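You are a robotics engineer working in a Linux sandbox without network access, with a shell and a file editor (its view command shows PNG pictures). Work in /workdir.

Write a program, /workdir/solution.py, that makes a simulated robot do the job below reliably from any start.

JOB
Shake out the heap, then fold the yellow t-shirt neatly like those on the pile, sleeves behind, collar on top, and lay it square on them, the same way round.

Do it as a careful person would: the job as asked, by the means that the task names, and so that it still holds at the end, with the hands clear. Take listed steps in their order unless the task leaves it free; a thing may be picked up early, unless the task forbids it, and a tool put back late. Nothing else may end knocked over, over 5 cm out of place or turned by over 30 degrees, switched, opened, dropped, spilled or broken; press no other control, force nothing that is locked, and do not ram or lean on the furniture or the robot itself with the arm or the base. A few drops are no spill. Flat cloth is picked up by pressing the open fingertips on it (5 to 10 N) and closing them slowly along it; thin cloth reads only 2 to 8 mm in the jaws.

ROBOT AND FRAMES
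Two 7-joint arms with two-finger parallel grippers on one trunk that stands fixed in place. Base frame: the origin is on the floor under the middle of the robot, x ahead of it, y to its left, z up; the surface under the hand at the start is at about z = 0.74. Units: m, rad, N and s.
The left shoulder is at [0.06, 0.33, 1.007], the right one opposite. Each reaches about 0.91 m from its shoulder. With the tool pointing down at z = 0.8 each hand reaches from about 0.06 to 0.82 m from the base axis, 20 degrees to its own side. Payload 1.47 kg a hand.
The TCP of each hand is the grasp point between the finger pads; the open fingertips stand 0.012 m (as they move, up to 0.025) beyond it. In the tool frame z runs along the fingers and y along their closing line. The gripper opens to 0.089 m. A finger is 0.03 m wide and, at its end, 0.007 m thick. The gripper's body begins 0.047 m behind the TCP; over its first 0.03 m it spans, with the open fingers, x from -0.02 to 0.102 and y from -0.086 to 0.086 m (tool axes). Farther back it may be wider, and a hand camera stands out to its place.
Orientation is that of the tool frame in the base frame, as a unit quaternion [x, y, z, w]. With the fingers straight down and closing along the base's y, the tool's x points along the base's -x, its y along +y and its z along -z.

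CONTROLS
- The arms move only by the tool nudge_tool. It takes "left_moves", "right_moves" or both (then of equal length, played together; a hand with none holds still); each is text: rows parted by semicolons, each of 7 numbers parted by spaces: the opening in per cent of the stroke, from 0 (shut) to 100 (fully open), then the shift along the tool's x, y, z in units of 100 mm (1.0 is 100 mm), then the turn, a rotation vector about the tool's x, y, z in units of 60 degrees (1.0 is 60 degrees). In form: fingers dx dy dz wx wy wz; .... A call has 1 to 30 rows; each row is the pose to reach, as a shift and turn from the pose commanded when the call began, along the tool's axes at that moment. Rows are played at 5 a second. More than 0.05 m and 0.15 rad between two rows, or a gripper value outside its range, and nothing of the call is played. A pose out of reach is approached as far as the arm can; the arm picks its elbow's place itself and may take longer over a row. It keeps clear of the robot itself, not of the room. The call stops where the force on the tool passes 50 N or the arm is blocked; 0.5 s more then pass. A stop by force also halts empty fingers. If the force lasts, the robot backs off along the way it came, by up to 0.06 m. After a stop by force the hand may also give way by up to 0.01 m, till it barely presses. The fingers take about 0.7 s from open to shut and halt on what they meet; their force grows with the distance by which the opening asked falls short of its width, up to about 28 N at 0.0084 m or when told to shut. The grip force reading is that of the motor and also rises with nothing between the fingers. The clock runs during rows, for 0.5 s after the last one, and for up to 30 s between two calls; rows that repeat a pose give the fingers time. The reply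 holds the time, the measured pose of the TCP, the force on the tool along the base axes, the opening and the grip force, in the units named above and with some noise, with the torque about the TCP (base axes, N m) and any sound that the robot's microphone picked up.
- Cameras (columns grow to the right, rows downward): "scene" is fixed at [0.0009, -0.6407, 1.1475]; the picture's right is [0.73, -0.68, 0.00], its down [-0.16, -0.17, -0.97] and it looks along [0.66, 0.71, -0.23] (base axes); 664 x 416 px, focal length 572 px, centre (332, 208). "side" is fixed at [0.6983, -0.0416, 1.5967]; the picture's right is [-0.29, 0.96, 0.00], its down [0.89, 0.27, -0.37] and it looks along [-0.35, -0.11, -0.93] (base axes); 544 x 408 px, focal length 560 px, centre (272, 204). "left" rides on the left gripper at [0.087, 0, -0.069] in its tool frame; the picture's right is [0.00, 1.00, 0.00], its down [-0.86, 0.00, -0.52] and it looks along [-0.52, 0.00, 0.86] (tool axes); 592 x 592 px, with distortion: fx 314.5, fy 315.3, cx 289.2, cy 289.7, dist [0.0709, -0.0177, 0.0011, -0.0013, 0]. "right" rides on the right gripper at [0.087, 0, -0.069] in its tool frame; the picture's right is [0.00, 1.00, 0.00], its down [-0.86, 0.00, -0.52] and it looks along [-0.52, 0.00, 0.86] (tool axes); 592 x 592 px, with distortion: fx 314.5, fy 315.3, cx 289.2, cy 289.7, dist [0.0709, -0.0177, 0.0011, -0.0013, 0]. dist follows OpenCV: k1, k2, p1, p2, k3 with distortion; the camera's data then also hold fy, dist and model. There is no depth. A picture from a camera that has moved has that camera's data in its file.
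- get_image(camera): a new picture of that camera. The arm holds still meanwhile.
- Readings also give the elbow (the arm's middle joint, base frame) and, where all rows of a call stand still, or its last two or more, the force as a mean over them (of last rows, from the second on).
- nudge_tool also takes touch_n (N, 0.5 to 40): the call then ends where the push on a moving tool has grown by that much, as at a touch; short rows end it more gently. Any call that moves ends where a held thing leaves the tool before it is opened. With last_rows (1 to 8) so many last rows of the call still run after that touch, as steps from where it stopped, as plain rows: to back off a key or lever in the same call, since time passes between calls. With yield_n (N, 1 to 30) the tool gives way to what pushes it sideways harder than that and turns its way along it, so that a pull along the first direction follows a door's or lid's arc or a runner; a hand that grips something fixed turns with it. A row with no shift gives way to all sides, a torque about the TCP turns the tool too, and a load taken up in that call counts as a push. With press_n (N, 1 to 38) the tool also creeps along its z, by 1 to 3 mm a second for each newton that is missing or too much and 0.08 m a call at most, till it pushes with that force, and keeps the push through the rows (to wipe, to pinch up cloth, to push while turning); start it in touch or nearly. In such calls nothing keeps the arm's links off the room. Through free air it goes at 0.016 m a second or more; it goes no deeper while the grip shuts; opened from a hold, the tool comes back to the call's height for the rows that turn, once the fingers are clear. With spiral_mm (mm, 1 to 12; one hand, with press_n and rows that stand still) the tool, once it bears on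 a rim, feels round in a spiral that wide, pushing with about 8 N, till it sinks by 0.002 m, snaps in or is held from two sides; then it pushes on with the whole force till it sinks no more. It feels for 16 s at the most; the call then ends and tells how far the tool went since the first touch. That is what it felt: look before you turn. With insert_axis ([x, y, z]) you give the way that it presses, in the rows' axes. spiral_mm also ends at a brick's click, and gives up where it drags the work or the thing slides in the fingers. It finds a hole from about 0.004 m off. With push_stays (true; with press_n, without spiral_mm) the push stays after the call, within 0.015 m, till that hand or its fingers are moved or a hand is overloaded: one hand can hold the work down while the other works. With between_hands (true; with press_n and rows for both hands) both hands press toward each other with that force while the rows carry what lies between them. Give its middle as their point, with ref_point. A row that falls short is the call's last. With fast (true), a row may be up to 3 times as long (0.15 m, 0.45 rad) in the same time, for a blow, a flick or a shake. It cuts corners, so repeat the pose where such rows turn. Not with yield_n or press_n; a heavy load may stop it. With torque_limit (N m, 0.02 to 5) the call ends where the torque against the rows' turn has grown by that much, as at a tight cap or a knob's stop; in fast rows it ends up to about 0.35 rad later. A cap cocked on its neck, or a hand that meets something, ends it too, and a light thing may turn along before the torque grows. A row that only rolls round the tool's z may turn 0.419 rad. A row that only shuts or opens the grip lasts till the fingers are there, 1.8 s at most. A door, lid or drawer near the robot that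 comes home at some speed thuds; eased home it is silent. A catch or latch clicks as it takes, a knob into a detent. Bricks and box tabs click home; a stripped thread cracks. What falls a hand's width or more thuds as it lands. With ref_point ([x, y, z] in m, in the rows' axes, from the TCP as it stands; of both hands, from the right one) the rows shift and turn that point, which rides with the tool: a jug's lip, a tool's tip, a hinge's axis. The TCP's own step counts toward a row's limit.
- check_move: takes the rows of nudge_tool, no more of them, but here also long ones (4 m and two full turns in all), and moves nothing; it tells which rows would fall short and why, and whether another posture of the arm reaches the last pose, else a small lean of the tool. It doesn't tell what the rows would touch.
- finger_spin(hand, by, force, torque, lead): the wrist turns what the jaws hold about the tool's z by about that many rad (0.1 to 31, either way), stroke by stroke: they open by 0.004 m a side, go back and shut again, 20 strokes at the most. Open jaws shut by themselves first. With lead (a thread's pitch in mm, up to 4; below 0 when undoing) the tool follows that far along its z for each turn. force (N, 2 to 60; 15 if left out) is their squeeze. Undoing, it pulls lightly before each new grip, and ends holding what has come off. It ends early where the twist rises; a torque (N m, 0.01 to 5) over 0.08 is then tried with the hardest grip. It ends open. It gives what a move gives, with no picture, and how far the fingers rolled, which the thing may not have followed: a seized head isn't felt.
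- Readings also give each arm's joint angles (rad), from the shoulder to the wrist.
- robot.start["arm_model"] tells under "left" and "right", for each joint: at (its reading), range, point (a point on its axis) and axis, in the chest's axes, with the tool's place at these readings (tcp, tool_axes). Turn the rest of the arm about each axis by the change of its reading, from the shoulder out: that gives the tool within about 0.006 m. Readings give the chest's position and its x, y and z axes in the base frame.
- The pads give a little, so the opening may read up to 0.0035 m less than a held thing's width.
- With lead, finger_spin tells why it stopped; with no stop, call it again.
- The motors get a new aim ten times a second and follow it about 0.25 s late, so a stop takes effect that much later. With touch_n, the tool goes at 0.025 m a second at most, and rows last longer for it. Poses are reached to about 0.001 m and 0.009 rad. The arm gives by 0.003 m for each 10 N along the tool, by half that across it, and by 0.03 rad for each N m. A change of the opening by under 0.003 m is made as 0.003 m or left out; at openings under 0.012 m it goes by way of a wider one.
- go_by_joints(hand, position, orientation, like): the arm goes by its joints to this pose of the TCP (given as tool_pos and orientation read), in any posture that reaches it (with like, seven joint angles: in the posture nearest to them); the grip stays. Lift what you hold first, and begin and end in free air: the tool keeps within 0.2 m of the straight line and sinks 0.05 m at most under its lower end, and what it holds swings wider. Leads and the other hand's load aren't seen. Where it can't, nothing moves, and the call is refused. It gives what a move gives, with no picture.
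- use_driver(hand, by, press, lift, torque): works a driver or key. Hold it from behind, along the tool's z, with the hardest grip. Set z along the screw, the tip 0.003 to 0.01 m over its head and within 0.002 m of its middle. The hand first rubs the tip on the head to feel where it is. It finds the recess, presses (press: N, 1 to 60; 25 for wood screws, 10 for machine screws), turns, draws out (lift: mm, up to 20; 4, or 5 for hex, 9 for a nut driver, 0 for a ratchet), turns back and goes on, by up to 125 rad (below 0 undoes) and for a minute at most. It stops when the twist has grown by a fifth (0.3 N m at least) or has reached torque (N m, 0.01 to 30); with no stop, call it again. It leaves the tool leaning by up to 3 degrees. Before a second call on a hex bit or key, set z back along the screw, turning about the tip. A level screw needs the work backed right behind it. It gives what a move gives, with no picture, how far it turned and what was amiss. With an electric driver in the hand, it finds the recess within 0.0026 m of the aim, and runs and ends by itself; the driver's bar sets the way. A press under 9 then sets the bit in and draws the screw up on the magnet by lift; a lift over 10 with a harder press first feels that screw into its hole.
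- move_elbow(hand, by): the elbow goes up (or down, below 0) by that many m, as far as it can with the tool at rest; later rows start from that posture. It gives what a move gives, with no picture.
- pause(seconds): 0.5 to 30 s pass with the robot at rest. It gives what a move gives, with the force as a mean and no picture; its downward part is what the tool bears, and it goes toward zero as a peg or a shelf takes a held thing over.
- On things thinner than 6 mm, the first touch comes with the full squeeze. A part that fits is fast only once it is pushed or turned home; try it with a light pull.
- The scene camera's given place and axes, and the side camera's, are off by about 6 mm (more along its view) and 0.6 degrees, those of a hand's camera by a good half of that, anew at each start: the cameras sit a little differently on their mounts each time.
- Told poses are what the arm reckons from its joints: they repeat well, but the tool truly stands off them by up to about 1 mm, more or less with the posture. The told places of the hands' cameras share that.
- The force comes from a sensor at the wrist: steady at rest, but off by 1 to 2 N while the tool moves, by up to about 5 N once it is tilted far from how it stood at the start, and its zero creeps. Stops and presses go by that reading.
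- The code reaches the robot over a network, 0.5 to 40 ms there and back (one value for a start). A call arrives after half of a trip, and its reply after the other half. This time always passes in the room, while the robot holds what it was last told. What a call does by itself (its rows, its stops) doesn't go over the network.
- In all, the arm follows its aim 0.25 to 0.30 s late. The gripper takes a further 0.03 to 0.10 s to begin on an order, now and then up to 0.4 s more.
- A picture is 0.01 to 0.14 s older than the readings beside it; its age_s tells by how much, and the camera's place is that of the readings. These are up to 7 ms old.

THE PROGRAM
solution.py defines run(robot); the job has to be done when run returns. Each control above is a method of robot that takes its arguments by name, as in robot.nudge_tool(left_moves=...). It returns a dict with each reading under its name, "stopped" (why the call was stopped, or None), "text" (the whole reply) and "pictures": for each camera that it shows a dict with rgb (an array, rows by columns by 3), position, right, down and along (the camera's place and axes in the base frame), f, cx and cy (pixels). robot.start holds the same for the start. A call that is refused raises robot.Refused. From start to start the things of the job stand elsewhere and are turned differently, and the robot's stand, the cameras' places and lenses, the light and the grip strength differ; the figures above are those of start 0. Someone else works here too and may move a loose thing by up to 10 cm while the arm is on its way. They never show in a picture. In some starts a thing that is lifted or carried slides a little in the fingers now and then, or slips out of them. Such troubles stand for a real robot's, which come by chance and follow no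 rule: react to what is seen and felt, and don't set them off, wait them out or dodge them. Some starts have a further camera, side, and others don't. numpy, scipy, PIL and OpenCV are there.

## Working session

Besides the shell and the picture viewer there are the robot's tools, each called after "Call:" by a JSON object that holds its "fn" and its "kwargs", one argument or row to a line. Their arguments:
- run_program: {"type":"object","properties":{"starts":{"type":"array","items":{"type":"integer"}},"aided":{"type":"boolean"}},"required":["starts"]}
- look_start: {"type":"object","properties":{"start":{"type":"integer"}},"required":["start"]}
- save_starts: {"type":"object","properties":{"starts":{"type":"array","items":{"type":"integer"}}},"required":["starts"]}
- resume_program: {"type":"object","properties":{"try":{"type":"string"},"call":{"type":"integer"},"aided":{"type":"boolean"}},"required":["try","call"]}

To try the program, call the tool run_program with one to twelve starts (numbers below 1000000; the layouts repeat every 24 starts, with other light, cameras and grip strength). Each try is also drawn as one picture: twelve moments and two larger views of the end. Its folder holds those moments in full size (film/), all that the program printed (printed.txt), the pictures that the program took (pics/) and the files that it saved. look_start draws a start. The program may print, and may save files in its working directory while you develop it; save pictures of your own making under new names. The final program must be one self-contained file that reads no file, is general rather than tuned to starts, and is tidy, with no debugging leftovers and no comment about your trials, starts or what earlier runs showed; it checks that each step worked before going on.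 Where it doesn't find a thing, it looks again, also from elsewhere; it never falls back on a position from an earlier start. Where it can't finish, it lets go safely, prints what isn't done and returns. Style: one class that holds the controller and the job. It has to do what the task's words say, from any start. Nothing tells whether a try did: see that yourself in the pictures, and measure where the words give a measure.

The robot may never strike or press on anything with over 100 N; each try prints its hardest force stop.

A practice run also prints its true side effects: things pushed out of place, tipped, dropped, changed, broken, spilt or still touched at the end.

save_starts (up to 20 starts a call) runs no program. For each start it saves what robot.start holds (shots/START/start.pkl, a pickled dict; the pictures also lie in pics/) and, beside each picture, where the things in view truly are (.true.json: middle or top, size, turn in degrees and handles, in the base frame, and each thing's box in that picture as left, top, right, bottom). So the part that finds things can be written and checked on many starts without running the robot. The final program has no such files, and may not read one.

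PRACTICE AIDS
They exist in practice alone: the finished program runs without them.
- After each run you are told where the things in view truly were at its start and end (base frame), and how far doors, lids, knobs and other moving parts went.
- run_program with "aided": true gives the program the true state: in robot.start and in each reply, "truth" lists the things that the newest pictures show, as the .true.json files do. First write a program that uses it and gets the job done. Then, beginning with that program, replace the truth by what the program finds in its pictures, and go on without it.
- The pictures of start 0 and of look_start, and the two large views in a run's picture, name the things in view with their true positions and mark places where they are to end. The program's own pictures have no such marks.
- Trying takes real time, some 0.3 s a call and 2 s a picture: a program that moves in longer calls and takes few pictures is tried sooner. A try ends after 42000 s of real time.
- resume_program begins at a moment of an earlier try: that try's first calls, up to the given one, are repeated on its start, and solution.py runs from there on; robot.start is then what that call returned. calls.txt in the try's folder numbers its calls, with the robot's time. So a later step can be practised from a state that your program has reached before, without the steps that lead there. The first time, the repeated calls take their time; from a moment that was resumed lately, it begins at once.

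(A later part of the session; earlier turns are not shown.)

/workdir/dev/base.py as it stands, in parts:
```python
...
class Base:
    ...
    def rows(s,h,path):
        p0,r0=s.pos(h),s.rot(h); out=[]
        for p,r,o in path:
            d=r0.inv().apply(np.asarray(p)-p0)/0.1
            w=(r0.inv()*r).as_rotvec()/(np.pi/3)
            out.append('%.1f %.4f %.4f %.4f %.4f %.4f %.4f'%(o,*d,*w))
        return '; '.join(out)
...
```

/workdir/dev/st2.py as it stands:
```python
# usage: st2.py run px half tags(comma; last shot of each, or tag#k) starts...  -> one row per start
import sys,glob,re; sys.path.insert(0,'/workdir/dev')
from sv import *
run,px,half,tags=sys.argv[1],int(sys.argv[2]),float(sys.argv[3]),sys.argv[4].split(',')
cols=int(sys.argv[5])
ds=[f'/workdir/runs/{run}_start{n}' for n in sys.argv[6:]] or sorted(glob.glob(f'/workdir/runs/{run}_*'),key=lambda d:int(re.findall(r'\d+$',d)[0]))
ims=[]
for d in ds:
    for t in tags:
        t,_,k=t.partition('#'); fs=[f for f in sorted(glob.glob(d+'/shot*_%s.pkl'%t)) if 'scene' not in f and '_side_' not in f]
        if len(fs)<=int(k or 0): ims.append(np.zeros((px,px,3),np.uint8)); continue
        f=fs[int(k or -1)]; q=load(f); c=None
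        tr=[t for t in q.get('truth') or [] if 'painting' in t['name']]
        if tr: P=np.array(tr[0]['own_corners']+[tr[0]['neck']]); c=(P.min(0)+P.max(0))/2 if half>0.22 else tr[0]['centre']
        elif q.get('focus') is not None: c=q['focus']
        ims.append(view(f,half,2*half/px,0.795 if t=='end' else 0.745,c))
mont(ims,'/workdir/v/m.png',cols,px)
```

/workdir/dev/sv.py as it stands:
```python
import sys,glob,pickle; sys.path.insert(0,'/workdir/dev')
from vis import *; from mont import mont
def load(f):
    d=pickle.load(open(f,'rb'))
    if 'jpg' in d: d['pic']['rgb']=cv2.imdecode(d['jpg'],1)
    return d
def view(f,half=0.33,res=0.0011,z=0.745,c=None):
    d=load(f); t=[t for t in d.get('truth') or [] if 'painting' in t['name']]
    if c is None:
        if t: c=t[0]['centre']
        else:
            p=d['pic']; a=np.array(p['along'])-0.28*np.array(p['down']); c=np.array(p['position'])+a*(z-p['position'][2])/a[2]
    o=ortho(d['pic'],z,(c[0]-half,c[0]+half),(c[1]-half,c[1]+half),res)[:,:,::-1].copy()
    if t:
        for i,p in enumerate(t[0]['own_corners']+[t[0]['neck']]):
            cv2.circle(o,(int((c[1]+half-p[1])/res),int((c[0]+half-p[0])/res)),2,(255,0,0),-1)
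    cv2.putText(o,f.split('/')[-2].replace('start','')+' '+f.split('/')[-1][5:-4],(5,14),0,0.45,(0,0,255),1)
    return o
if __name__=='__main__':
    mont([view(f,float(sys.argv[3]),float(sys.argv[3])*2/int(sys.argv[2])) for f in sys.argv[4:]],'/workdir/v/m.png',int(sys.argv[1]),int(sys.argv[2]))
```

Call:
{"fn": "run_program", "kwargs": {
  "starts": [96,97,98,99,101,104,106,108,109,110,115,116],
  "aided": true
}}

```text
start 96: the program ran to its end; ended at 380 s after 165 calls; force stops 0; side effects: none; picture: runs/018_start96/film.png
truly, at the start (base frame, m): yellow painting t-shirt middle [0.581, -0.052, 0.772], its own corners (two of the hem, then the upper outer ends) [[0.66, -0.063, 0.741], [0.587, -0.057, 0.741], [0.551, 0.054, 0.741], [0.621, -0.138, 0.741]], the middle of its top edge [0.503, -0.015, 0.745], 21% lying open; folded yellow t-shirt middle [0.646, -0.321, 0.771], turned -99.0 degrees; folded yellow t-shirt middle [0.656, -0.324, 0.75], turned -101.0 degrees; white wavy ring middle [0.59, -0.567, 0.745], turned -38.0 degrees
truly, at the end (base frame, m): yellow painting t-shirt middle [0.559, 0.012, 0.75], its own corners (two of the hem, then the upper outer ends) [[0.532, -0.075, 0.771], [0.569, -0.167, 0.742], [0.375, -0.084, 0.744], [0.672, 0.244, 0.763]], the middle of its top edge [0.485, 0.142, 0.742], 61% lying open; folded yellow t-shirt middle [0.646, -0.321, 0.771], turned -99.0 degrees; folded yellow t-shirt middle [0.656, -0.324, 0.75], turned -101.0 degrees

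start 97: the program ran to its end; ended at 232 s after 133 calls; force stops 0; side effects: none; picture: runs/018_start97/film.png
truly, at the start (base frame, m): yellow painting t-shirt middle [0.463, 0.067, 0.772], its own corners (two of the hem, then the upper outer ends) [[0.542, 0.062, 0.741], [0.469, 0.063, 0.741], [0.426, 0.172, 0.741], [0.508, -0.016, 0.741]], the middle of its top edge [0.382, 0.1, 0.745], 21% lying open; folded yellow t-shirt middle [0.613, -0.133, 0.771], turned -107.0 degrees; folded yellow t-shirt middle [0.623, -0.132, 0.75], turned -109.0 degrees
truly, at the end (base frame, m): yellow painting t-shirt middle [0.548, 0.187, 0.746], its own corners (two of the hem, then the upper outer ends) [[0.473, 0.429, 0.742], [0.758, 0.333, 0.744], [0.717, 0.047, 0.747], [0.3, 0.14, 0.758]], the middle of its top edge [0.519, 0.168, 0.746], 74% lying open; folded yellow t-shirt middle [0.623, -0.132, 0.75], turned -109.0 degrees; folded yellow t-shirt middle [0.613, -0.133, 0.771], turned -107.0 degrees

start 98: the program ran to its end; ended at 301 s after 167 calls; force stops 0; side effects: none; picture: runs/018_start98/film.png
truly, at the start (base frame, m): yellow painting t-shirt middle [0.519, 0.292, 0.772], its own corners (two of the hem, then the upper outer ends) [[0.594, 0.268, 0.741], [0.524, 0.287, 0.741], [0.508, 0.403, 0.741], [0.542, 0.201, 0.741]], the middle of its top edge [0.449, 0.343, 0.745], 21% lying open; folded yellow t-shirt middle [0.654, 0.011, 0.771], turned -114.0 degrees; folded yellow t-shirt middle [0.664, 0.016, 0.75], turned -116.0 degrees; white wavy ring middle [0.54, -0.218, 0.745], turned -38.0 degrees; white wavy ring middle [0.66, -0.217, 0.745], turned -83.0 degrees; orange wavy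 ring middle [0.54, -0.343, 0.745], turned -97.0 degrees
truly, at the end (base frame, m): yellow painting t-shirt middle [0.528, 0.361, 0.749], its own corners (two of the hem, then the upper outer ends) [[0.729, 0.337, 0.755], [0.718, 0.286, 0.755], [0.415, 0.404, 0.76], [0.448, 0.425, 0.762]], the middle of its top edge [0.348, 0.413, 0.742], 48% lying open; orange wavy ring middle [0.54, -0.343, 0.745], turned -97.0 degrees; white wavy ring middle [0.54, -0.218, 0.745], turned -38.0 degrees; basket floor middle [0.605, -0.483, 0.76], turned -90.0 degrees

start 99: the program ran to its end; ended at 356 s after 161 calls; force stops 0; side effects: none; picture: runs/018_start99/film.png
truly, at the start (base frame, m): yellow painting t-shirt middle [0.519, 0.137, 0.772], its own corners (two of the hem, then the upper outer ends) [[0.593, 0.109, 0.741], [0.523, 0.131, 0.741], [0.513, 0.247, 0.741], [0.538, 0.044, 0.741]], the middle of its top edge [0.451, 0.191, 0.745], 20% lying open; folded yellow t-shirt middle [0.655, -0.157, 0.771], turned -93.0 degrees; folded yellow t-shirt middle [0.665, -0.158, 0.75], turned -96.0 degrees; white wavy ring middle [0.59, -0.368, 0.745], turned -38.0 degrees
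truly, at the end (base frame, m): yellow painting t-shirt middle [0.649, 0.122, 0.758], its own corners (two of the hem, then the upper outer ends) [[0.527, 0.083, 0.745], [0.603, 0.04, 0.753], [0.67, -0.064, 0.782], [0.659, 0.369, 0.75]], the middle of its top edge [0.595, 0.164, 0.742], 30% lying open; folded yellow t-shirt middle [0.655, -0.158, 0.771], turned -94.0 degrees; folded yellow t-shirt middle [0.665, -0.158, 0.75], turned -96.0 degrees; white wavy ring middle [0.71, -0.367, 0.745], turned -83.0 degrees; white wavy ring middle [0.59, -0.368, 0.745], turned -38.0 degrees

start 101: the program ran to its end; ended at 363 s after 191 calls; force stops 0; side effects: none; picture: runs/018_start101/film.png
truly, at the start (base frame, m): yellow painting t-shirt middle [0.483, 0.07, 0.772], its own corners (two of the hem, then the upper outer ends) [[0.562, 0.063, 0.741], [0.489, 0.066, 0.741], [0.448, 0.175, 0.741], [0.526, -0.014, 0.741]], the middle of its top edge [0.403, 0.105, 0.745], 21% lying open; folded yellow t-shirt middle [0.713, -0.182, 0.771], turned -107.0 degrees; folded yellow t-shirt middle [0.723, -0.181, 0.75], turned -110.0 degrees; white wavy ring middle [0.54, -0.418, 0.745], turned -38.0 degrees
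truly, at the end (base frame, m): yellow painting t-shirt middle [0.699, -0.17, 0.798], its own corners (two of the hem, then the upper outer ends) [[0.821, -0.18, 0.796], [0.793, -0.241, 0.792], [0.689, -0.159, 0.787], [0.677, -0.108, 0.805]], the middle of its top edge [0.775, -0.192, 0.788], 29% lying open; folded yellow t-shirt middle [0.716, -0.179, 0.771], turned -106.0 degrees; folded yellow t-shirt middle [0.725, -0.178, 0.75], turned -109.0 degrees; white wavy ring middle [0.66, -0.417, 0.745], turned -83.0 degrees; white wavy ring middle [0.54, -0.418, 0.745], turned -38.0 degrees

start 104: the program ran to its end; ended at 327 s after 182 calls; force stops 0; side effects: none; picture: runs/018_start104/film.png
truly, at the start (base frame, m): yellow painting t-shirt middle [0.565, 0.359, 0.772], its own corners (two of the hem, then the upper outer ends) [[0.643, 0.375, 0.741], [0.573, 0.357, 0.741], [0.502, 0.45, 0.741], [0.631, 0.291, 0.741]], the middle of its top edge [0.479, 0.369, 0.745], 20% lying open; folded yellow t-shirt middle [0.538, 0.064, 0.771], turned -69.0 degrees; folded yellow t-shirt middle [0.546, 0.072, 0.75], turned -72.0 degrees; white wavy ring middle [0.59, -0.168, 0.745], turned -38.0 degrees; white wavy ring middle [0.71, -0.167, 0.745], turned -83.0 degrees
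truly, at the end (base frame, m): yellow painting t-shirt middle [0.647, 0.356, 0.754], its own corners (two of the hem, then the upper outer ends) [[0.78, 0.351, 0.745], [0.749, 0.295, 0.748], [0.631, 0.389, 0.746], [0.624, 0.366, 0.761]], the middle of its top edge [0.717, 0.35, 0.775], 29% lying open; folded yellow t-shirt middle [0.55, 0.055, 0.771], turned -85.0 degrees; folded yellow t-shirt middle [0.562, 0.063, 0.75], turned -88.0 degrees; white wavy ring middle [0.59, -0.168, 0.745], turned -38.0 degrees

start 106: the program ran to its end; ended at 263 s after 131 calls; force stops 0; side effects: none; picture: runs/018_start106/film.png
truly, at the start (base frame, m): yellow painting t-shirt middle [0.463, 0.297, 0.772], its own corners (two of the hem, then the upper outer ends) [[0.54, 0.278, 0.741], [0.469, 0.292, 0.741], [0.446, 0.406, 0.741], [0.493, 0.207, 0.741]], the middle of its top edge [0.39, 0.344, 0.745], 20% lying open; folded yellow t-shirt middle [0.602, 0.001, 0.771], turned -100.0 degrees; folded yellow t-shirt middle [0.612, -0.002, 0.75], turned -102.0 degrees
truly, at the end (base frame, m): yellow painting t-shirt middle [0.546, 0.328, 0.746], its own corners (two of the hem, then the upper outer ends) [[0.674, 0.189, 0.768], [0.472, 0.186, 0.742], [0.293, 0.408, 0.741], [0.757, 0.455, 0.746]], the middle of its top edge [0.527, 0.504, 0.742], 79% lying open

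start 108: the program ran to its end; ended at 326 s after 184 calls; force stops 0; side effects: none; picture: runs/018_start108/film.png
truly, at the start (base frame, m): yellow painting t-shirt middle [0.63, -0.202, 0.772], its own corners (two of the hem, then the upper outer ends) [[0.706, -0.224, 0.741], [0.635, -0.207, 0.741], [0.617, -0.092, 0.741], [0.656, -0.293, 0.741]], the middle of its top edge [0.559, -0.152, 0.745], 20% lying open
truly, at the end (base frame, m): yellow painting t-shirt middle [0.618, -0.452, 0.797], its own corners (two of the hem, then the upper outer ends) [[0.712, -0.387, 0.79], [0.739, -0.469, 0.787], [0.578, -0.481, 0.797], [0.555, -0.426, 0.793]], the middle of its top edge [0.693, -0.409, 0.797], 29% lying open; folded yellow t-shirt middle [0.642, -0.446, 0.771], turned -73.0 degrees; folded yellow t-shirt middle [0.651, -0.435, 0.75], turned -75.0 degrees; white wavy ring middle [0.59, -0.667, 0.745], turned -38.0 degrees

start 109: the program ran to its end; ended at 358 s after 195 calls; force stops 0; side effects: none; picture: runs/018_start109/film.png
truly, at the start (base frame, m): yellow painting t-shirt middle [0.56, -0.118, 0.772], its own corners (two of the hem, then the upper outer ends) [[0.637, -0.099, 0.741], [0.567, -0.121, 0.741], [0.493, -0.031, 0.741], [0.628, -0.184, 0.741]], the middle of its top edge [0.473, -0.112, 0.745], 20% lying open; folded yellow t-shirt middle [0.592, -0.341, 0.771], turned -105.0 degrees; folded yellow t-shirt middle [0.601, -0.34, 0.75], turned -107.0 degrees
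truly, at the end (base frame, m): yellow painting t-shirt middle [0.545, -0.342, 0.797], its own corners (two of the hem, then the upper outer ends) [[0.672, -0.252, 0.769], [0.587, -0.416, 0.787], [0.508, -0.339, 0.793], [0.528, -0.232, 0.799]], the middle of its top edge [0.622, -0.357, 0.798], 26% lying open; folded yellow t-shirt middle [0.592, -0.341, 0.771], turned -105.0 degrees; folded yellow t-shirt middle [0.602, -0.34, 0.75], turned -107.0 degrees; white wavy ring middle [0.64, -0.567, 0.745], turned -38.0 degrees

start 110: the program ran to its end; ended at 308 s after 174 calls; force stops 0; side effects: none; picture: runs/018_start110/film.png
truly, at the start (base frame, m): yellow painting t-shirt middle [0.596, 0.122, 0.772], its own corners (two of the hem, then the upper outer ends) [[0.671, 0.097, 0.741], [0.601, 0.117, 0.741], [0.587, 0.233, 0.741], [0.618, 0.031, 0.741]], the middle of its top edge [0.526, 0.174, 0.745], 21% lying open; white wavy ring middle [0.59, -0.368, 0.745], turned -38.0 degrees; folded yellow t-shirt middle [0.762, -0.161, 0.771], turned -61.0 degrees; folded yellow t-shirt middle [0.768, -0.157, 0.75], turned -64.0 degrees
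truly, at the end (base frame, m): yellow painting t-shirt middle [0.757, -0.185, 0.794], its own corners (two of the hem, then the upper outer ends) [[0.814, -0.042, 0.786], [0.83, -0.159, 0.783], [0.737, -0.2, 0.795], [0.62, -0.164, 0.764]], the middle of its top edge [0.822, -0.136, 0.81], 29% lying open; folded yellow t-shirt middle [0.762, -0.161, 0.771], turned -61.0 degrees; folded yellow t-shirt middle [0.768, -0.157, 0.75], turned -64.0 degrees; white wavy ring middle [0.71, -0.367, 0.745], turned -83.0 degrees; white wavy ring middle [0.59, -0.368, 0.745], turned -38.0 degrees

start 115: the program ran to its end; ended at 365 s after 198 calls; force stops 1, the hardest at 60 N; side effects: none; picture: runs/018_start115/film.png
truly, at the start (base frame, m): yellow painting t-shirt middle [0.544, 0.034, 0.772], its own corners (two of the hem, then the upper outer ends) [[0.621, 0.015, 0.741], [0.55, 0.029, 0.741], [0.526, 0.143, 0.741], [0.574, -0.055, 0.741]], the middle of its top edge [0.471, 0.08, 0.745], 21% lying open; folded yellow t-shirt middle [0.742, -0.193, 0.771], turned -94.0 degrees; folded yellow t-shirt middle [0.752, -0.193, 0.75], turned -96.0 degrees; white wavy ring middle [0.64, -0.417, 0.745], turned -38.0 degrees
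truly, at the end (base frame, m): yellow painting t-shirt middle [0.766, -0.193, 0.797], its own corners (two of the hem, then the upper outer ends) [[0.804, -0.128, 0.783], [0.758, -0.245, 0.783], [0.728, -0.199, 0.794], [0.741, -0.169, 0.79]], the middle of its top edge [0.868, -0.217, 0.783], 26% lying open; folded yellow t-shirt middle [0.793, -0.208, 0.771], turned -102.0 degrees; folded yellow t-shirt middle [0.774, -0.202, 0.75], turned -102.0 degrees; white wavy ring middle [0.76, -0.417, 0.745], turned -83.0 degrees; white wavy ring middle [0.64, -0.417, 0.745], turned -38.0 degrees

start 116: the program ran to its end; ended at 305 s after 156 calls; force stops 0; side effects: none; picture: runs/018_start116/film.png
truly, at the start (base frame, m): yellow painting t-shirt middle [0.472, 0.013, 0.772], its own corners (two of the hem, then the upper outer ends) [[0.55, 0.027, 0.741], [0.479, 0.011, 0.741], [0.411, 0.106, 0.741], [0.536, -0.056, 0.741]], the middle of its top edge [0.386, 0.026, 0.745], 20% lying open; folded yellow t-shirt middle [0.544, -0.257, 0.771], turned -123.0 degrees; folded yellow t-shirt middle [0.552, -0.255, 0.75], turned -126.0 degrees
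truly, at the end (base frame, m): yellow painting t-shirt middle [0.559, -0.26, 0.793], its own corners (two of the hem, then the upper outer ends) [[0.683, -0.31, 0.748], [0.637, -0.381, 0.765], [0.456, -0.301, 0.798], [0.572, -0.15, 0.788]], the middle of its top edge [0.589, -0.284, 0.805], 29% lying open; folded yellow t-shirt middle [0.544, -0.257, 0.771], turned -123.0 degrees; folded yellow t-shirt middle [0.552, -0.255, 0.75], turned -126.0 degrees; white wavy ring middle [0.54, -0.468, 0.745], turned -38.0 degrees
```

```bash
cd /workdir/dev; python3 st2.py 018 250 0.3 'spun#0,lay1#0,spun#1,lay2#0,lay2#1,side1' 6 96 98 99 104 106 108; cp ../v/m.png ../v/a.png;  python3 st2.py 018 250 0.3 'spun#0,lay1#0,spun#1,lay2#0,lay2#1,side1' 6 110 116 97 101 109 115; cp ../v/m.png ../v/b.png; grep -A12 Traceback ../runs/018_*/log.txt | grep -v "^--" | grep "Error" | cut -c1-200
```

```text
(no output)
```

View /workdir/v/a.png

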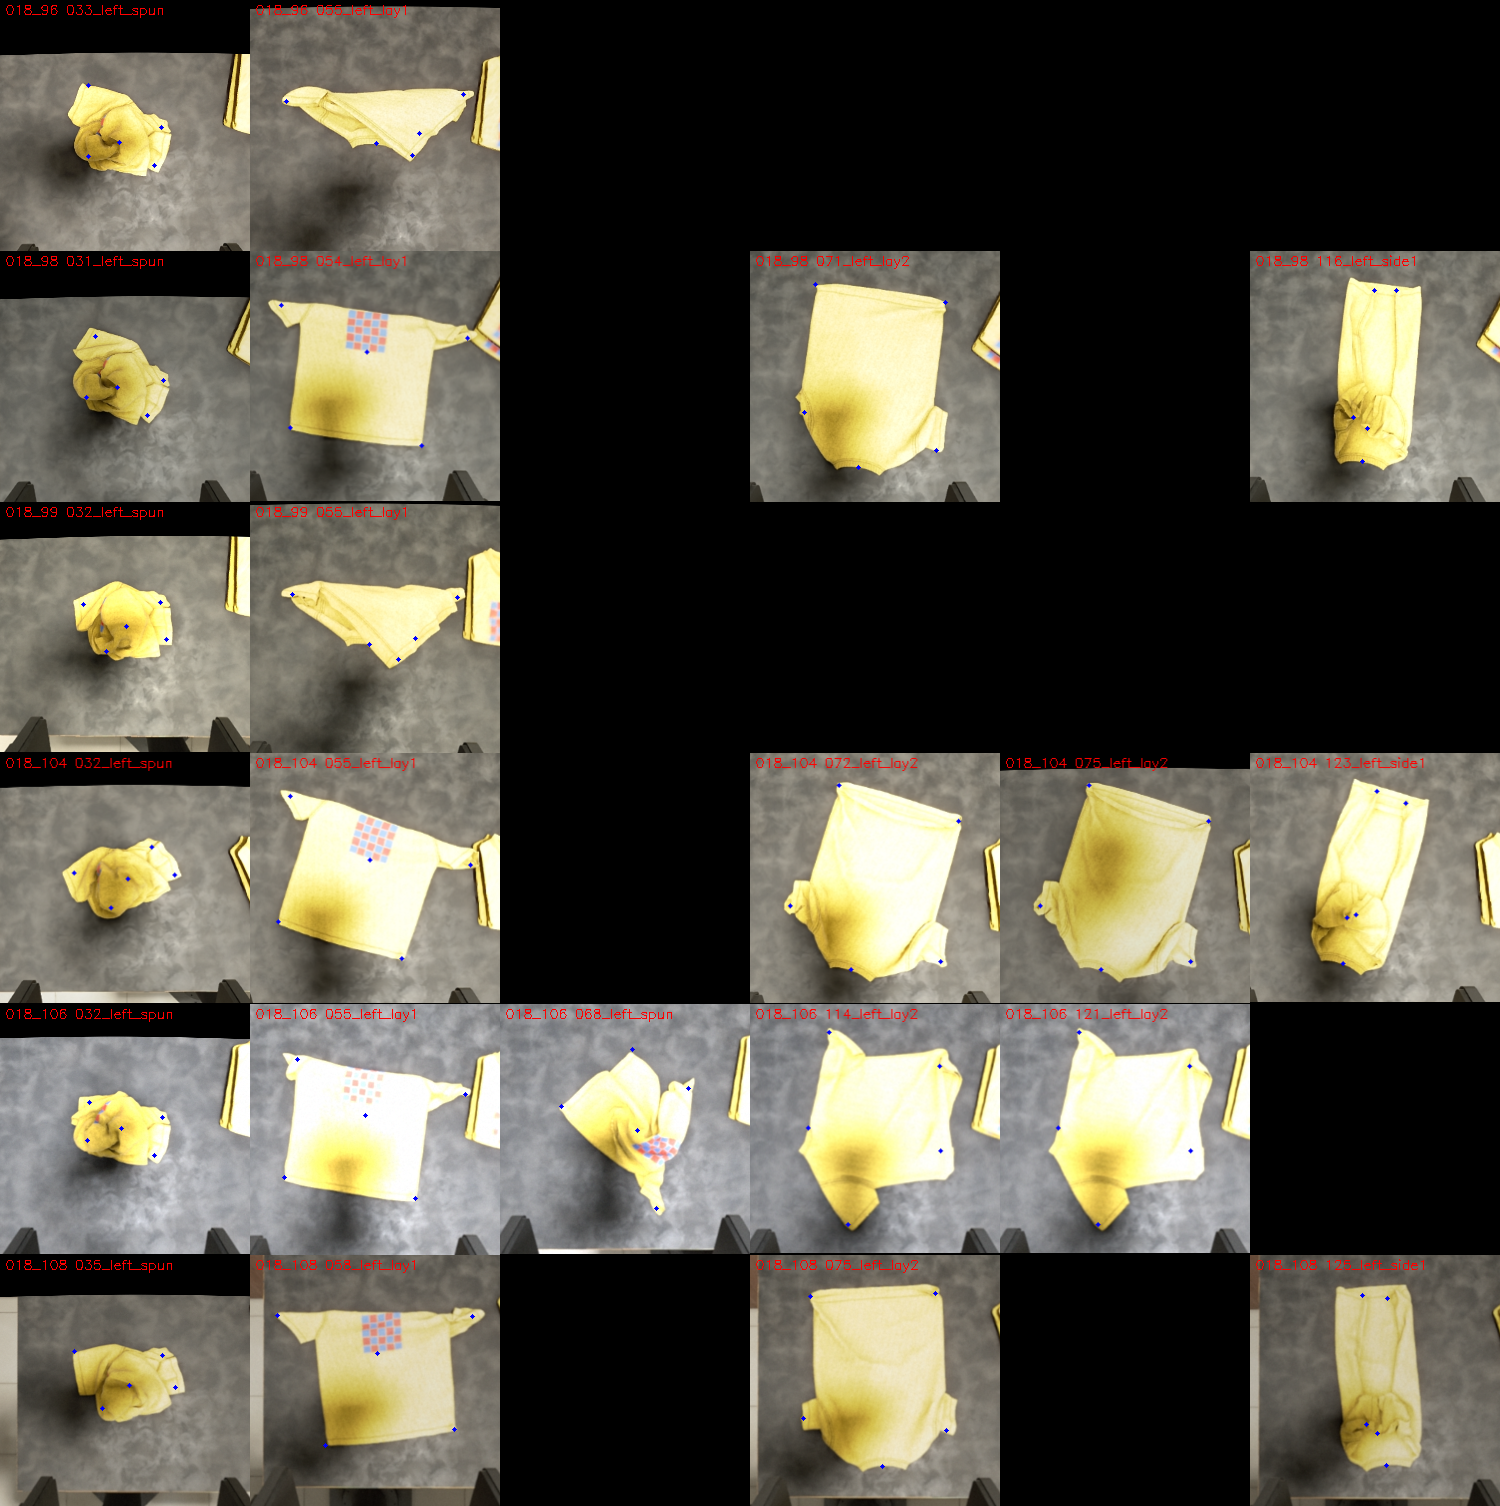

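View /workdir/v/b.png

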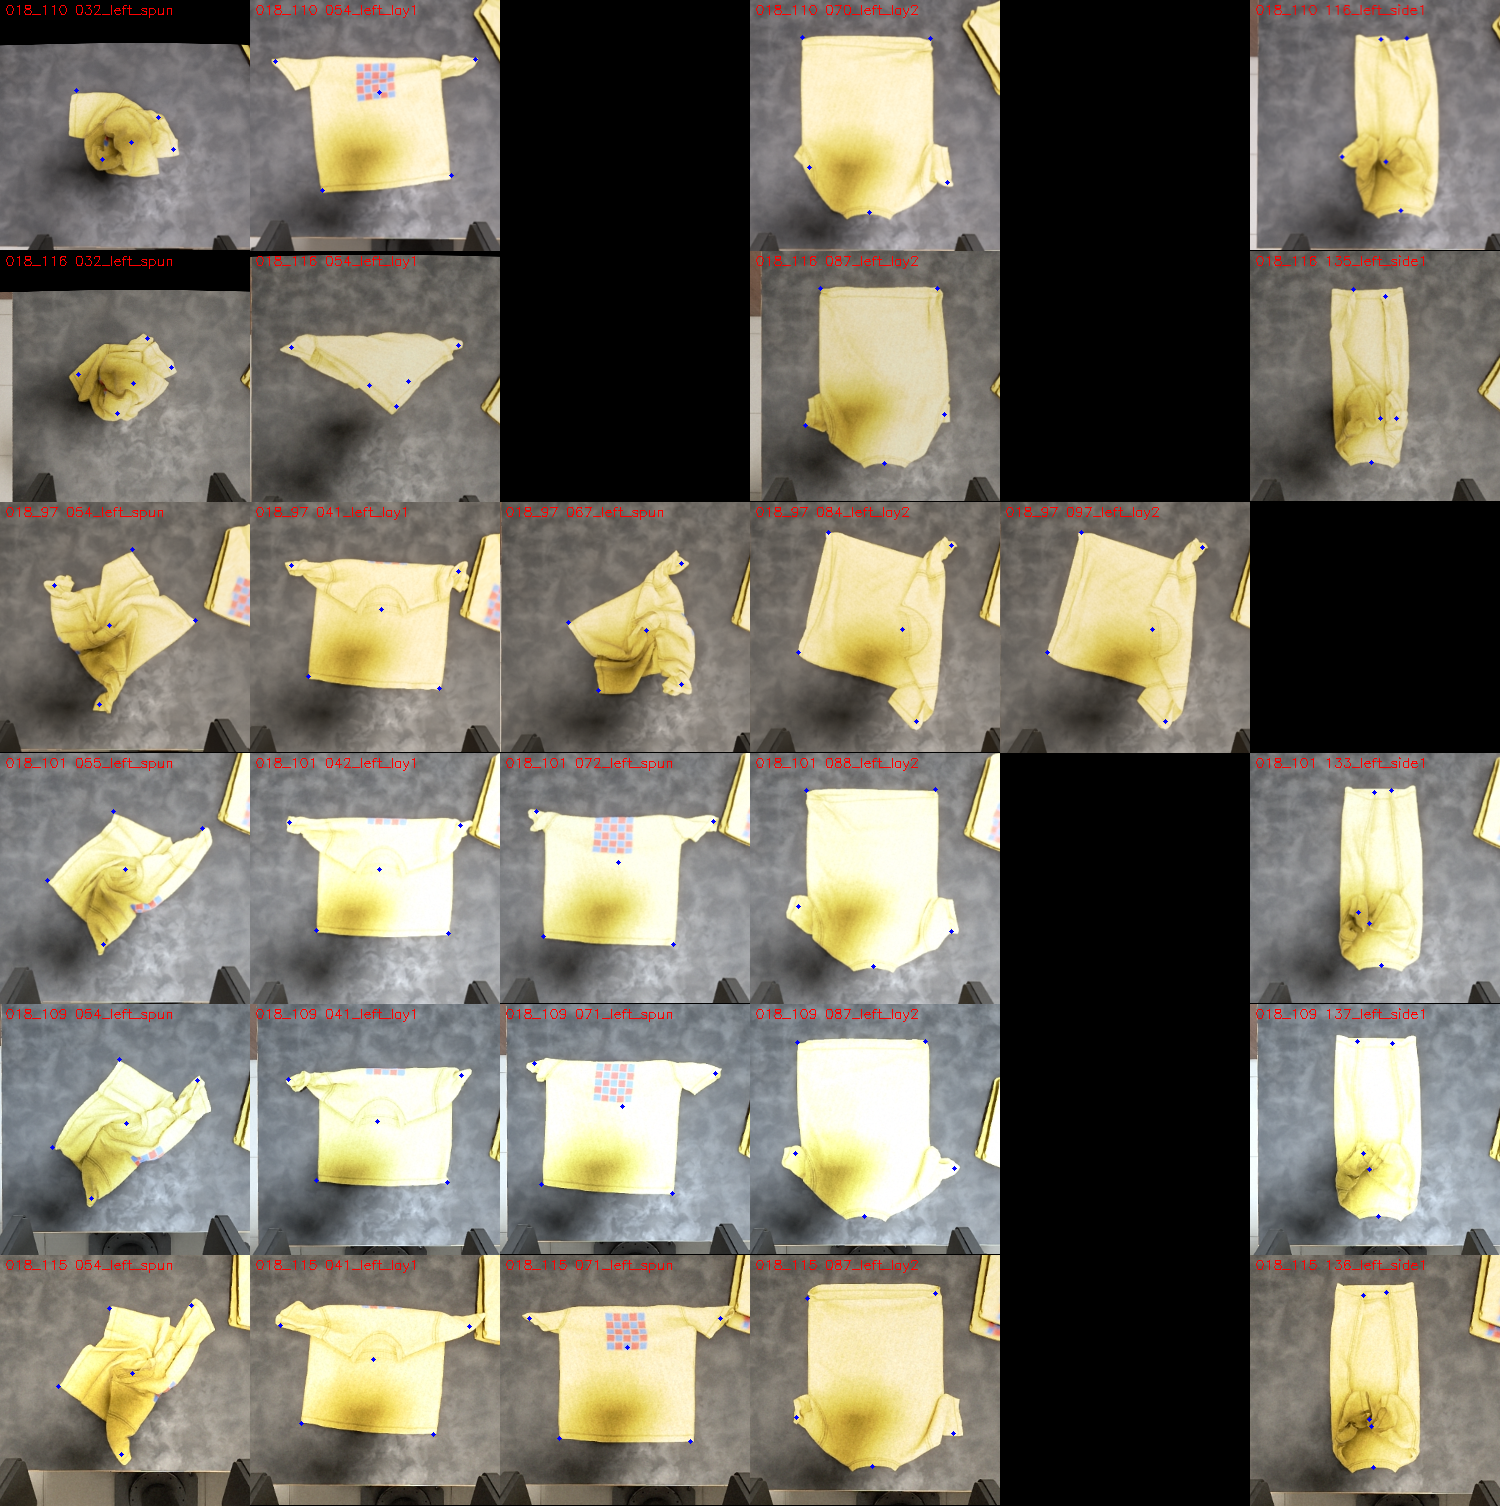

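```bash
cd /workdir/dev; python3 st2.py 018 250 0.19 'half,half2,end' 6 101 104 108 109 110 115 116 98; cp ../v/m.png ../v/a.png; for n in 101 104 108 109 110 115 116 98; do echo == $n; grep "print: {'sleeve\|sides\|spots\|>>" ../runs/018_start$n/log.txt | sed "s/'sleeve.*'far': 0.02,//; s/np.float64//g" | cut -c1-200 | tail -12; done
```

```text
== 101
[28 57.4|931]   >> stopped in row 7 (left hand): the force on the tool changed by as much as was asked; the commanded pose now lies on the row's line, as far along as the tool got
[64 132.3|2145]   >> stopped in row 6 (left hand): the force on the tool changed by as much as was asked; the commanded pose now lies on the row's line, as far along as the tool got
  print: spots {'left': array([0.0465, 0.068 ]), 'right': array([ 0.0475, -0.068 ])}
  print: { 'share': 0.62, 'pitch': 0, 'stilt': 0.45, 'scatch': 0.03, 'taut': 0.006}
  print: sides {'left': (0.07200000000000001), 'right': (-0.07200000000000001)} [(0.0), (0.0)]
  print: { 'share': 0.75, 'pitch': 0.5, 'stilt': 0.35, 'scatch': 0.03, 'taut': 0.003}
  print: sides {'left': (0.062), 'right': (-0.07100000000000001)} [(0.0), (0.0)]
== 104
[41 75.5|1329]   >> stopped in row 14 (left hand): the force on the tool changed by as much as was asked; the commanded pose now lies on the row's line, as far along as the tool got
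  print: spots {'left': array([0.052, 0.068]), 'right': array([ 0.052, -0.068])}
  print: { 'share': 0.5, 'pitch': 0, 'stilt': 0.35, 'scatch': 0.03, 'taut': 0.003}
  print: sides {'left': (0.078), 'right': (-0.07400000000000001)} [(0.0), (1.02)]
[157 285.7|3553]   >> right hand out of reach, approached as far as the arm can: row 7 (row 7: the arm is stretched; short by 0.001 m and 0.0 rad)
  print: { 'share': 0.62, 'pitch': 0.3, 'stilt': 0.35, 'scatch': 0.036, 'taut': 0.003}
  print: sides {'left': (0.061000000000000006), 'right': (-0.062000000000000006)} [(0.06), (1.6199999999999997)]
[175 317.1|3837]   >> right hand out of reach, approached as far as the arm can: row 7 (row 7: the arm is stretched; short by 0.0 m and 0.0 rad)
== 108
[30 50.4|816]   >> stopped in row 3 (right hand): the held thing left the tool; the commanded pose is now the measured one
[44 84.1|1447]   >> stopped in row 11 (right hand): the force on the tool changed by as much as was asked; the commanded pose now lies on the row's line, as far along as the tool got
  print: spots {'left': array([0.051, 0.068]), 'right': array([ 0.045, -0.068])}
  print: { 'share': 0.62, 'pitch': 0.3, 'stilt': 0.35, 'scatch': 0.036, 'taut': 0.003}
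  print: sides {'left': (0.063), 'right': (-0.066)} [(0.0), (0.0)]
  print: { 'share': 0.62, 'pitch': 0, 'stilt': 0.45, 'scatch': 0.03, 'taut': 0.006}
  print: sides {'left': (0.07300000000000001), 'right': (-0.075)} [(0.0), (0.0)]
== 109
[27 49.4|626]   >> stopped in row 6 (right hand): the force on the tool changed by as much as was asked; the commanded pose now lies on the row's line, as far along as the tool got
[63 123.5|1822]   >> stopped in row 8 (right hand): the force on the tool changed by as much as was asked; the commanded pose now lies on the row's line, as far along as the tool got
  print: spots {'left': array([0.049, 0.068]), 'right': array([ 0.042, -0.068])}
  print: { 'share': 0.75, 'pitch': 0, 'stilt': 0.45, 'scatch': 0.026, 'taut': 0.0}
  print: sides {'left': (0.07500000000000001), 'right': (-0.08)} [(0.06), (0.15000000000000013)]
  print: { 'share': 0.5, 'pitch': 0, 'stilt': 0.35, 'scatch': 0.03, 'taut': 0.003}
  print: sides {'left': (0.095), 'right': (-0.08)} [(0.0), (0.0)]
== 110
[40 71.1|1142]   >> stopped in row 11 (right hand): the force on the tool changed by as much as was asked; the commanded pose now lies on the row's line, as far along as the tool got
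  print: spots {'left': array([0.046, 0.068]), 'right': array([ 0.037, -0.068])}
  print: { 'share': 0.62, 'pitch': 0, 'stilt': 0.45, 'scatch': 0.03, 'taut': 0.006}
  print: sides {'left': (0.07400000000000001), 'right': (-0.075)} [(0.0), (0.06)]
  print: { 'share': 0.75, 'pitch': 0.5, 'stilt': 0.35, 'scatch': 0.03, 'taut': 0.003}
  print: sides {'left': (0.09), 'right': (-0.07200000000000001)} [(0.0), (0.0)]
== 115
[181 336.7|4247]   >> stops so far: 1, the hardest at 60 N
[182 338.7|4270]   >> stops so far: 1, the hardest at 60 N
[183 340.1|4292]   >> stops so far: 1, the hardest at 60 N
[184 341.5|4321]   >> stops so far: 1, the hardest at 60 N
[185 344.4|4387]   >> stops so far: 1, the hardest at 60 N
[186 347.6|4444]   >> stops so far: 1, the hardest at 60 N
[187 350.8|4518]   >> stops so far: 1, the hardest at 60 N
[190 353.6|4597]   >> stops so far: 1, the hardest at 60 N
[193 357.3|4674]   >> stops so far: 1, the hardest at 60 N
[194 360.6|4683]   >> stops so far: 1, the hardest at 60 N
[195 362.7|4686]   >> stops so far: 1, the hardest at 60 N
[196 365.2|4690]   >> stops so far: 1, the hardest at 60 N
== 116
[40 74.1|1309]   >> stopped in row 5 (right hand): the force on the tool changed by as much as was asked; the commanded pose now lies on the row's line, as far along as the tool got
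[63 129.3|2185]   >> stopped in row 10 (right hand): the force on the tool changed by as much as was asked; the commanded pose now lies on the row's line, as far along as the tool got
  print: spots {'left': array([0.0545, 0.068 ]), 'right': array([ 0.0425, -0.068 ])}
== 98
[40 77.1|1303]   >> stopped in row 12 (right hand): the force on the tool changed by as much as was asked; the commanded pose now lies on the row's line, as far along as the tool got
[124 227.5|3109]   >> stopped in row 3 (left hand): the held thing left the tool; the commanded pose is now the measured one
  print: spots {'left': array([0.038, 0.068]), 'right': array([ 0.054, -0.068])}
  print: spots {'left': array([0.035, 0.068]), 'right': array([ 0.061, -0.068])}
  print: spots {'left': array([0.0335, 0.068 ]), 'right': array([ 0.0635, -0.068 ])}
```

View /workdir/v/a.png

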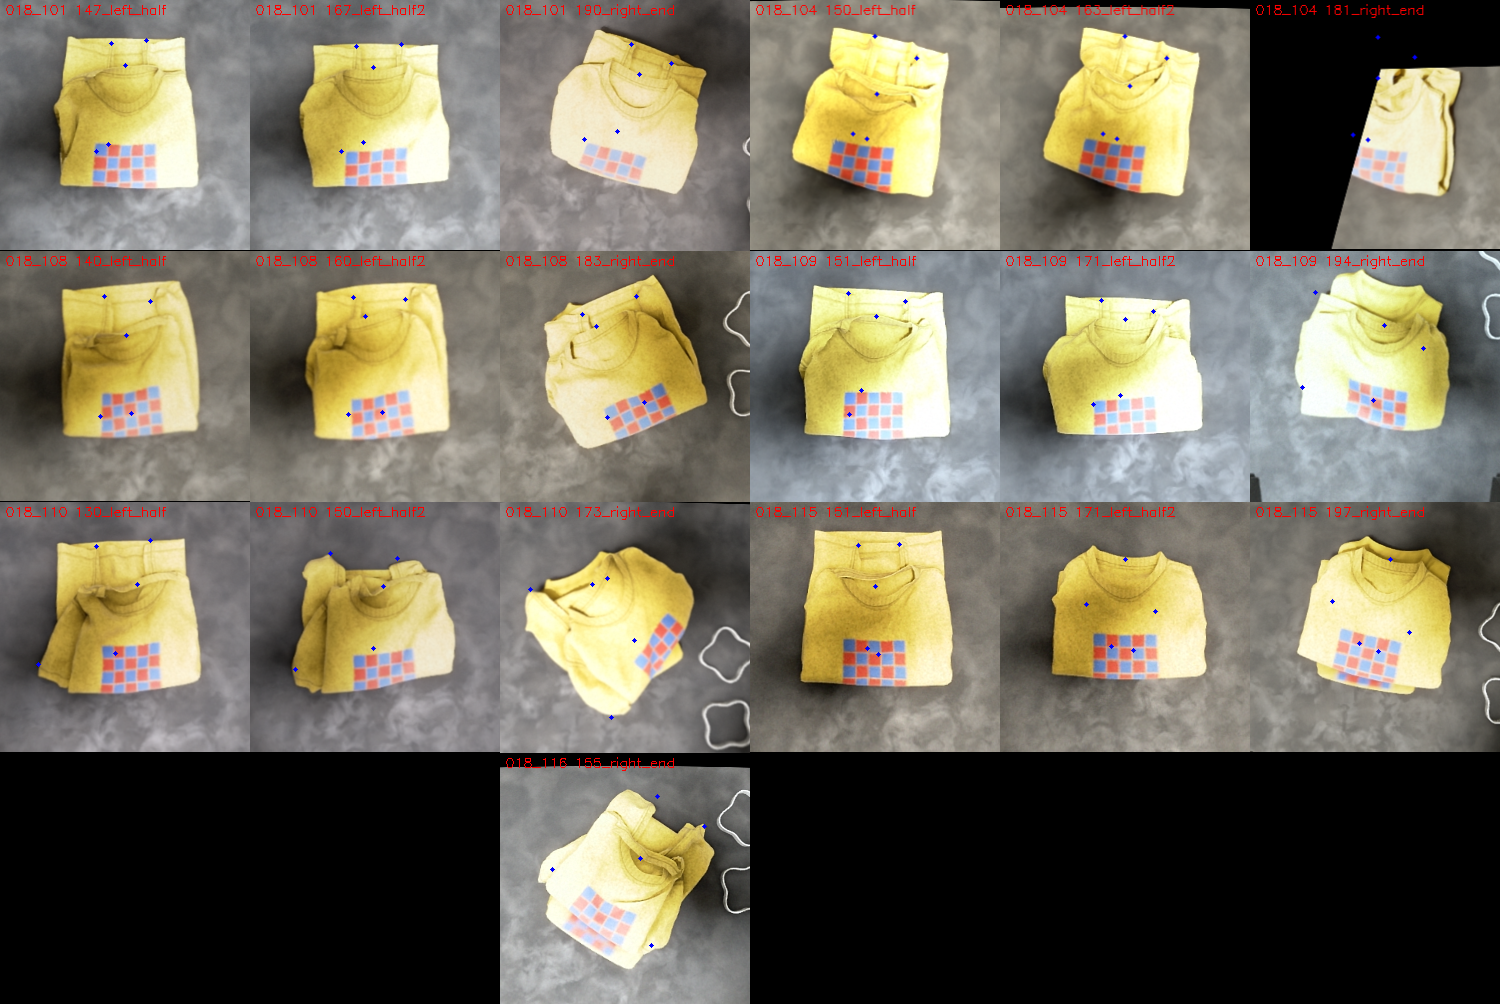

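```bash
cd /workdir/dev; cat > hang2.py <<'E'
# all 'hang' pictures of these starts (scene or side), cropped round the hands
import sys,glob,pickle,cv2,numpy as np
run,cam,px,w0=sys.argv[1],sys.argv[2],int(sys.argv[3]),float(sys.argv[4]); rows=[]
for n in sys.argv[5:]:
    ims=[]
    for f in sorted(glob.glob(f'/workdir/runs/{run}_start{n}/shot*_{cam}_*.pkl')):
        q=pickle.load(open(f,'rb')); im=cv2.imdecode(q['jpg'],1)[...,::-1]; p=q['pic']
        t=[t for t in q['truth'] if 'painting' in t['name']]
        c=np.array(t[0]['centre']) if t else (np.array(q['state']['left_tool_pos'])+q['state']['right_tool_pos'])/2
        r=c-p['position']; d=r@p['along']; u=p['cx']+p['f']*(r@p['right'])/d; v=p['cy']+p['f']*(r@p['down'])/d; w=p['f']*w0/d; k=px/2/w
        o=cv2.warpAffine(np.ascontiguousarray(im),np.array([[k,0,px/2-k*u],[0,k,px/2-k*v]]),(px,px),flags=cv2.INTER_CUBIC)
        cv2.putText(o,n+' '+q['tag'],(3,14),0,0.5,(0,0,255),1); ims.append(o)
    if ims: rows.append(ims)
m=max(map(len,rows)); cv2.imwrite('/workdir/v/m.png',np.vstack([np.hstack(r+[np.zeros((px,px,3),np.uint8)]*(m-len(r))) for r in rows]))
E
python3 hang2.py 018 scene 260 0.2 101 104 109 110 115 116; cp ../v/m.png ../v/b.png; grep -B8 -A3 "50 N\|force on the tool passed\|stops so far" ../runs/018_start115/log.txt | head -30 | cut -c1-260
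```

```text
[23 41.6|123]   . nudge 3  L[0.531 0.145 0.775] F[0.1, 0.0, -0.1] g0.0443/0 q(0.3 0.4 0.1 2.1 -0.0 0.6 -1.0) R[0.584 -0.066 0.775] F[0.2, 0.0, 0.0] g0.0443/0 q(0.5 0.6 0.0 1.7 -0.0 0.8 1.8)
[24 43.0|173]   . nudge 4 {'press_n': 7} L[0.530 0.145 0.767] F[-1.5, 0.8, 6.6] g0.0446/2 q(0.3 0.4 0.1 2.1 -0.0 0.6 -1.0) R[0.584 -0.066 0.765] F[-1.1, -1.0, 5.8] g0.0446/0 q(0.5 0.6 0.0 1.7 -0.0 0.7 1.8)
[25 50.5|531]   . nudge 10 {'press_n': 7} L[0.530 0.144 0.768] F[-1.2, -0.8, 6.6] g0.0050/7 q(0.3 0.4 0.1 2.1 -0.0 0.6 -1.0) R[0.585 -0.066 0.767] F[0.2, -1.1, 7.0] g0.0043/4 q(0.5 0.6 0.0 1.7 -0.0 0.7 1.8)
[26 53.6|638]   . nudge 12  L[0.478 0.332 1.171] F[0.1, -0.1, 0.1] g0.0047/5 q(0.1 -0.1 -0.1 1.6 -0.0 1.7 -1.6) R[0.479 -0.066 1.170] F[0.0, -0.3, -0.1] g0.0040/3 q(0.6 0.2 0.0 1.3 -0.0 1.7 2.1)
[27 56.8|724]   . nudge 17 {'touch_n': 2.5} L[0.478 0.383 1.170] F[0.2, -2.2, -0.3] g0.0047/6 q(0.1 -0.1 -0.2 1.6 -0.0 1.7 -1.7) R[0.480 -0.117 1.172] F[-0.1, 2.0, -0.3] g0.0040/3 q(0.5 0.1 -0.0 1.4 0.0 1.7 2.0)
[27 56.8|724]   >> stopped in row 13 (left hand): the force on the tool changed by as much as was asked; the commanded pose now lies on the row's line, as far along as the tool got
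[28 58.5|773]   . nudge 6 {'fast': True} L[0.478 0.374 1.175] F[-0.1, -0.8, -0.5] g0.0047/6 q(0.1 -0.1 -0.2 1.6 -0.0 1.7 -1.7) R[0.478 -0.110 1.174] F[0.0, 0.7, -0.3] g0.0040/3 q(0.5 0.1 -0.0 1.4 0.0 1.7 2.1)
[29 62.5|881]   . nudge 16  L[0.680 0.374 0.794] F[-1.0, -0.4, -1.6] g0.0047/6 q(0.0 0.7 -0.1 1.5 0.1 0.9 -1.7) R[0.685 -0.109 0.806] F[0.2, 0.4, -0.5] g0.0040/3 q(0.4 0.8 -0.1 1.3 0.0 1.0 1.9)
[29 62.5|881]   >> stops so far: 1, the hardest at 60 N
[29 62.5|881]   >> stopped in row 16 (right hand): the force on the tool passed its limit at 60 N (the readings are from after the stop); the commanded pose is now the measured one
[30 64.4|917]   . nudge 4  L[0.682 0.375 0.847] F[0.0, 0.0, -0.1] g0.0288/0 q(0.0 0.6 -0.1 1.5 0.1 1.0 -1.7) R[0.684 -0.109 0.856] F[-0.4, -0.4, 0.1] g0.0281/0 q(0.4 0.8 -0.1 1.2 0.0 1.1 1.9)
[30 64.4|917]   >> stops so far: 1, the hardest at 60 N
[31 66.0|920]   . nudge 1 {'fast': True} L[0.681 0.375 0.895] F[0.2, 0.1, 0.1] g0.0288/0 q(0.0 0.6 -0.1 1.4 0.1 1.1 -1.7) R[0.684 -0.109 0.892] F[-0.2, -0.4, -0.2] g0.0281/0 q(0.4 0.7 -0.1 1.2 0.0 1.2 1.9)
[31 66.0|920]   >> stops so far: 1, the hardest at 60 N
[32 68.8|924]   . go_by 1 {'hand': 'right', 'like': '[-0.285 0.300 0.000 1.800 0.000 1.100 0.115]'} R[0.360 -0.418 1.103] F[0.1, -0.7, -0.3] g0.0281/0 q(-0.3 -0.6 -0.0 2.2 -0.0 1.5 0.1)
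[32 68.8|924]   >> stops so far: 1, the hardest at 60 N
[33 70.2|928]   . go_by 1 {'hand': 'left', 'like': '[0.138 0.300 0.000 1.800 0.000 1.100 -1.440]'} L[0.558 0.199 1.210] F[0.3, 0.2, -0.4] g0.0288/0 q(-0.1 0.2 0.3 1.1 0.2 1.8 -1.3)
[33 70.2|928]   >> stops so far: 1, the hardest at 60 N
[34 72.2|932]   . nudge 3 {'fast': True} L[0.559 0.200 1.213] F[0.0, 0.0, 0.0] g0.0889/0 q(-0.1 0.2 0.3 1.0 0.2 1.8 -1.3) R[0.361 -0.417 1.106] F[-0.4, -0.6, 0.2] g0.0889/0 q(-0.3 -0.5 -0.0 2.1 -0.0 1.5 0.1)
[34 72.2|932]   >> stops so far: 1, the hardest at 60 N
[35 72.2|933]   pic left cal [0.429 -0.007 0.742 0.455 0.311 0.748 0.691 0.361 0.746 0.688 -0.093 0.759] [0.610 0.137 0.746] 0.68 0.782 [0.429 -0.007 0.700 -0.103 0.723 0.355 0.455 0.311]
[36 76.2|939]   . go_by 1 {'hand': 'left', 'like': '[0.618 0.300 0.000 1.800 0.000 1.100 1.440]'} L[0.512 0.083 1.212] F[0.1, 0.1, -0.1] g0.0889/0 q(0.7 0.2 -0.1 1.1 -0.2 1.8 1.4)
[36 76.2|939]   >> stops so far: 1, the hardest at 60 N
[37 77.3|941]   . nudge 3 {'fast': True} L[0.512 0.083 1.212] F[0.2, 0.0, 0.0] g0.0889/0 q(0.7 0.2 -0.1 1.1 -0.2 1.8 1.4) R[0.360 -0.418 1.105] F[-0.1, -0.8, 0.0] g0.0889/0 q(-0.3 -0.5 -0.0 2.1 -0.0 1.5 0.1)
[37 77.3|941]   >> stops so far: 1, the hardest at 60 N
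[38 77.3|942]   pic left cal [0.429 -0.007 0.742 0.455 0.311 0.748 0.691 0.361 0.746 0.688 -0.093 0.759] [0.610 0.137 0.746] 0.68 0.782 [0.429 -0.007 0.700 -0.103 0.723 0.355 0.455 0.311]
  print: {'left': np.complex128(0.00456723503830299-0.0028002666829349053j), 'right': np.complex128(0.0014865900383141766+0.0018831417624521072j)}
[39 79.5|946]   . go_by 1 {'hand': 'left', 'like': '[0.703 0.300 0.000 1.800 0.000 1.100 0.703]'} L[0.417 0.133 1.197] F[-0.3, 0.2, -0.1] g0.0889/0 q(0.7 -0.5 -0.0 2.0 -0.4 1.2 0.8)
[39 79.5|946]   >> stops so far: 1, the hardest at 60 N
[40 80.7|948]   . nudge 3 {'fast': True} L[0.417 0.132 1.197] F[-0.1, 0.3, -0.2] g0.0889/0 q(0.7 -0.5 -0.0 2.0 -0.4 1.2 0.8) R[0.360 -0.418 1.105] F[0.0, -0.1, -0.2] g0.0889/0 q(-0.3 -0.6 -0.0 2.2 -0.0 1.5 0.1)
```

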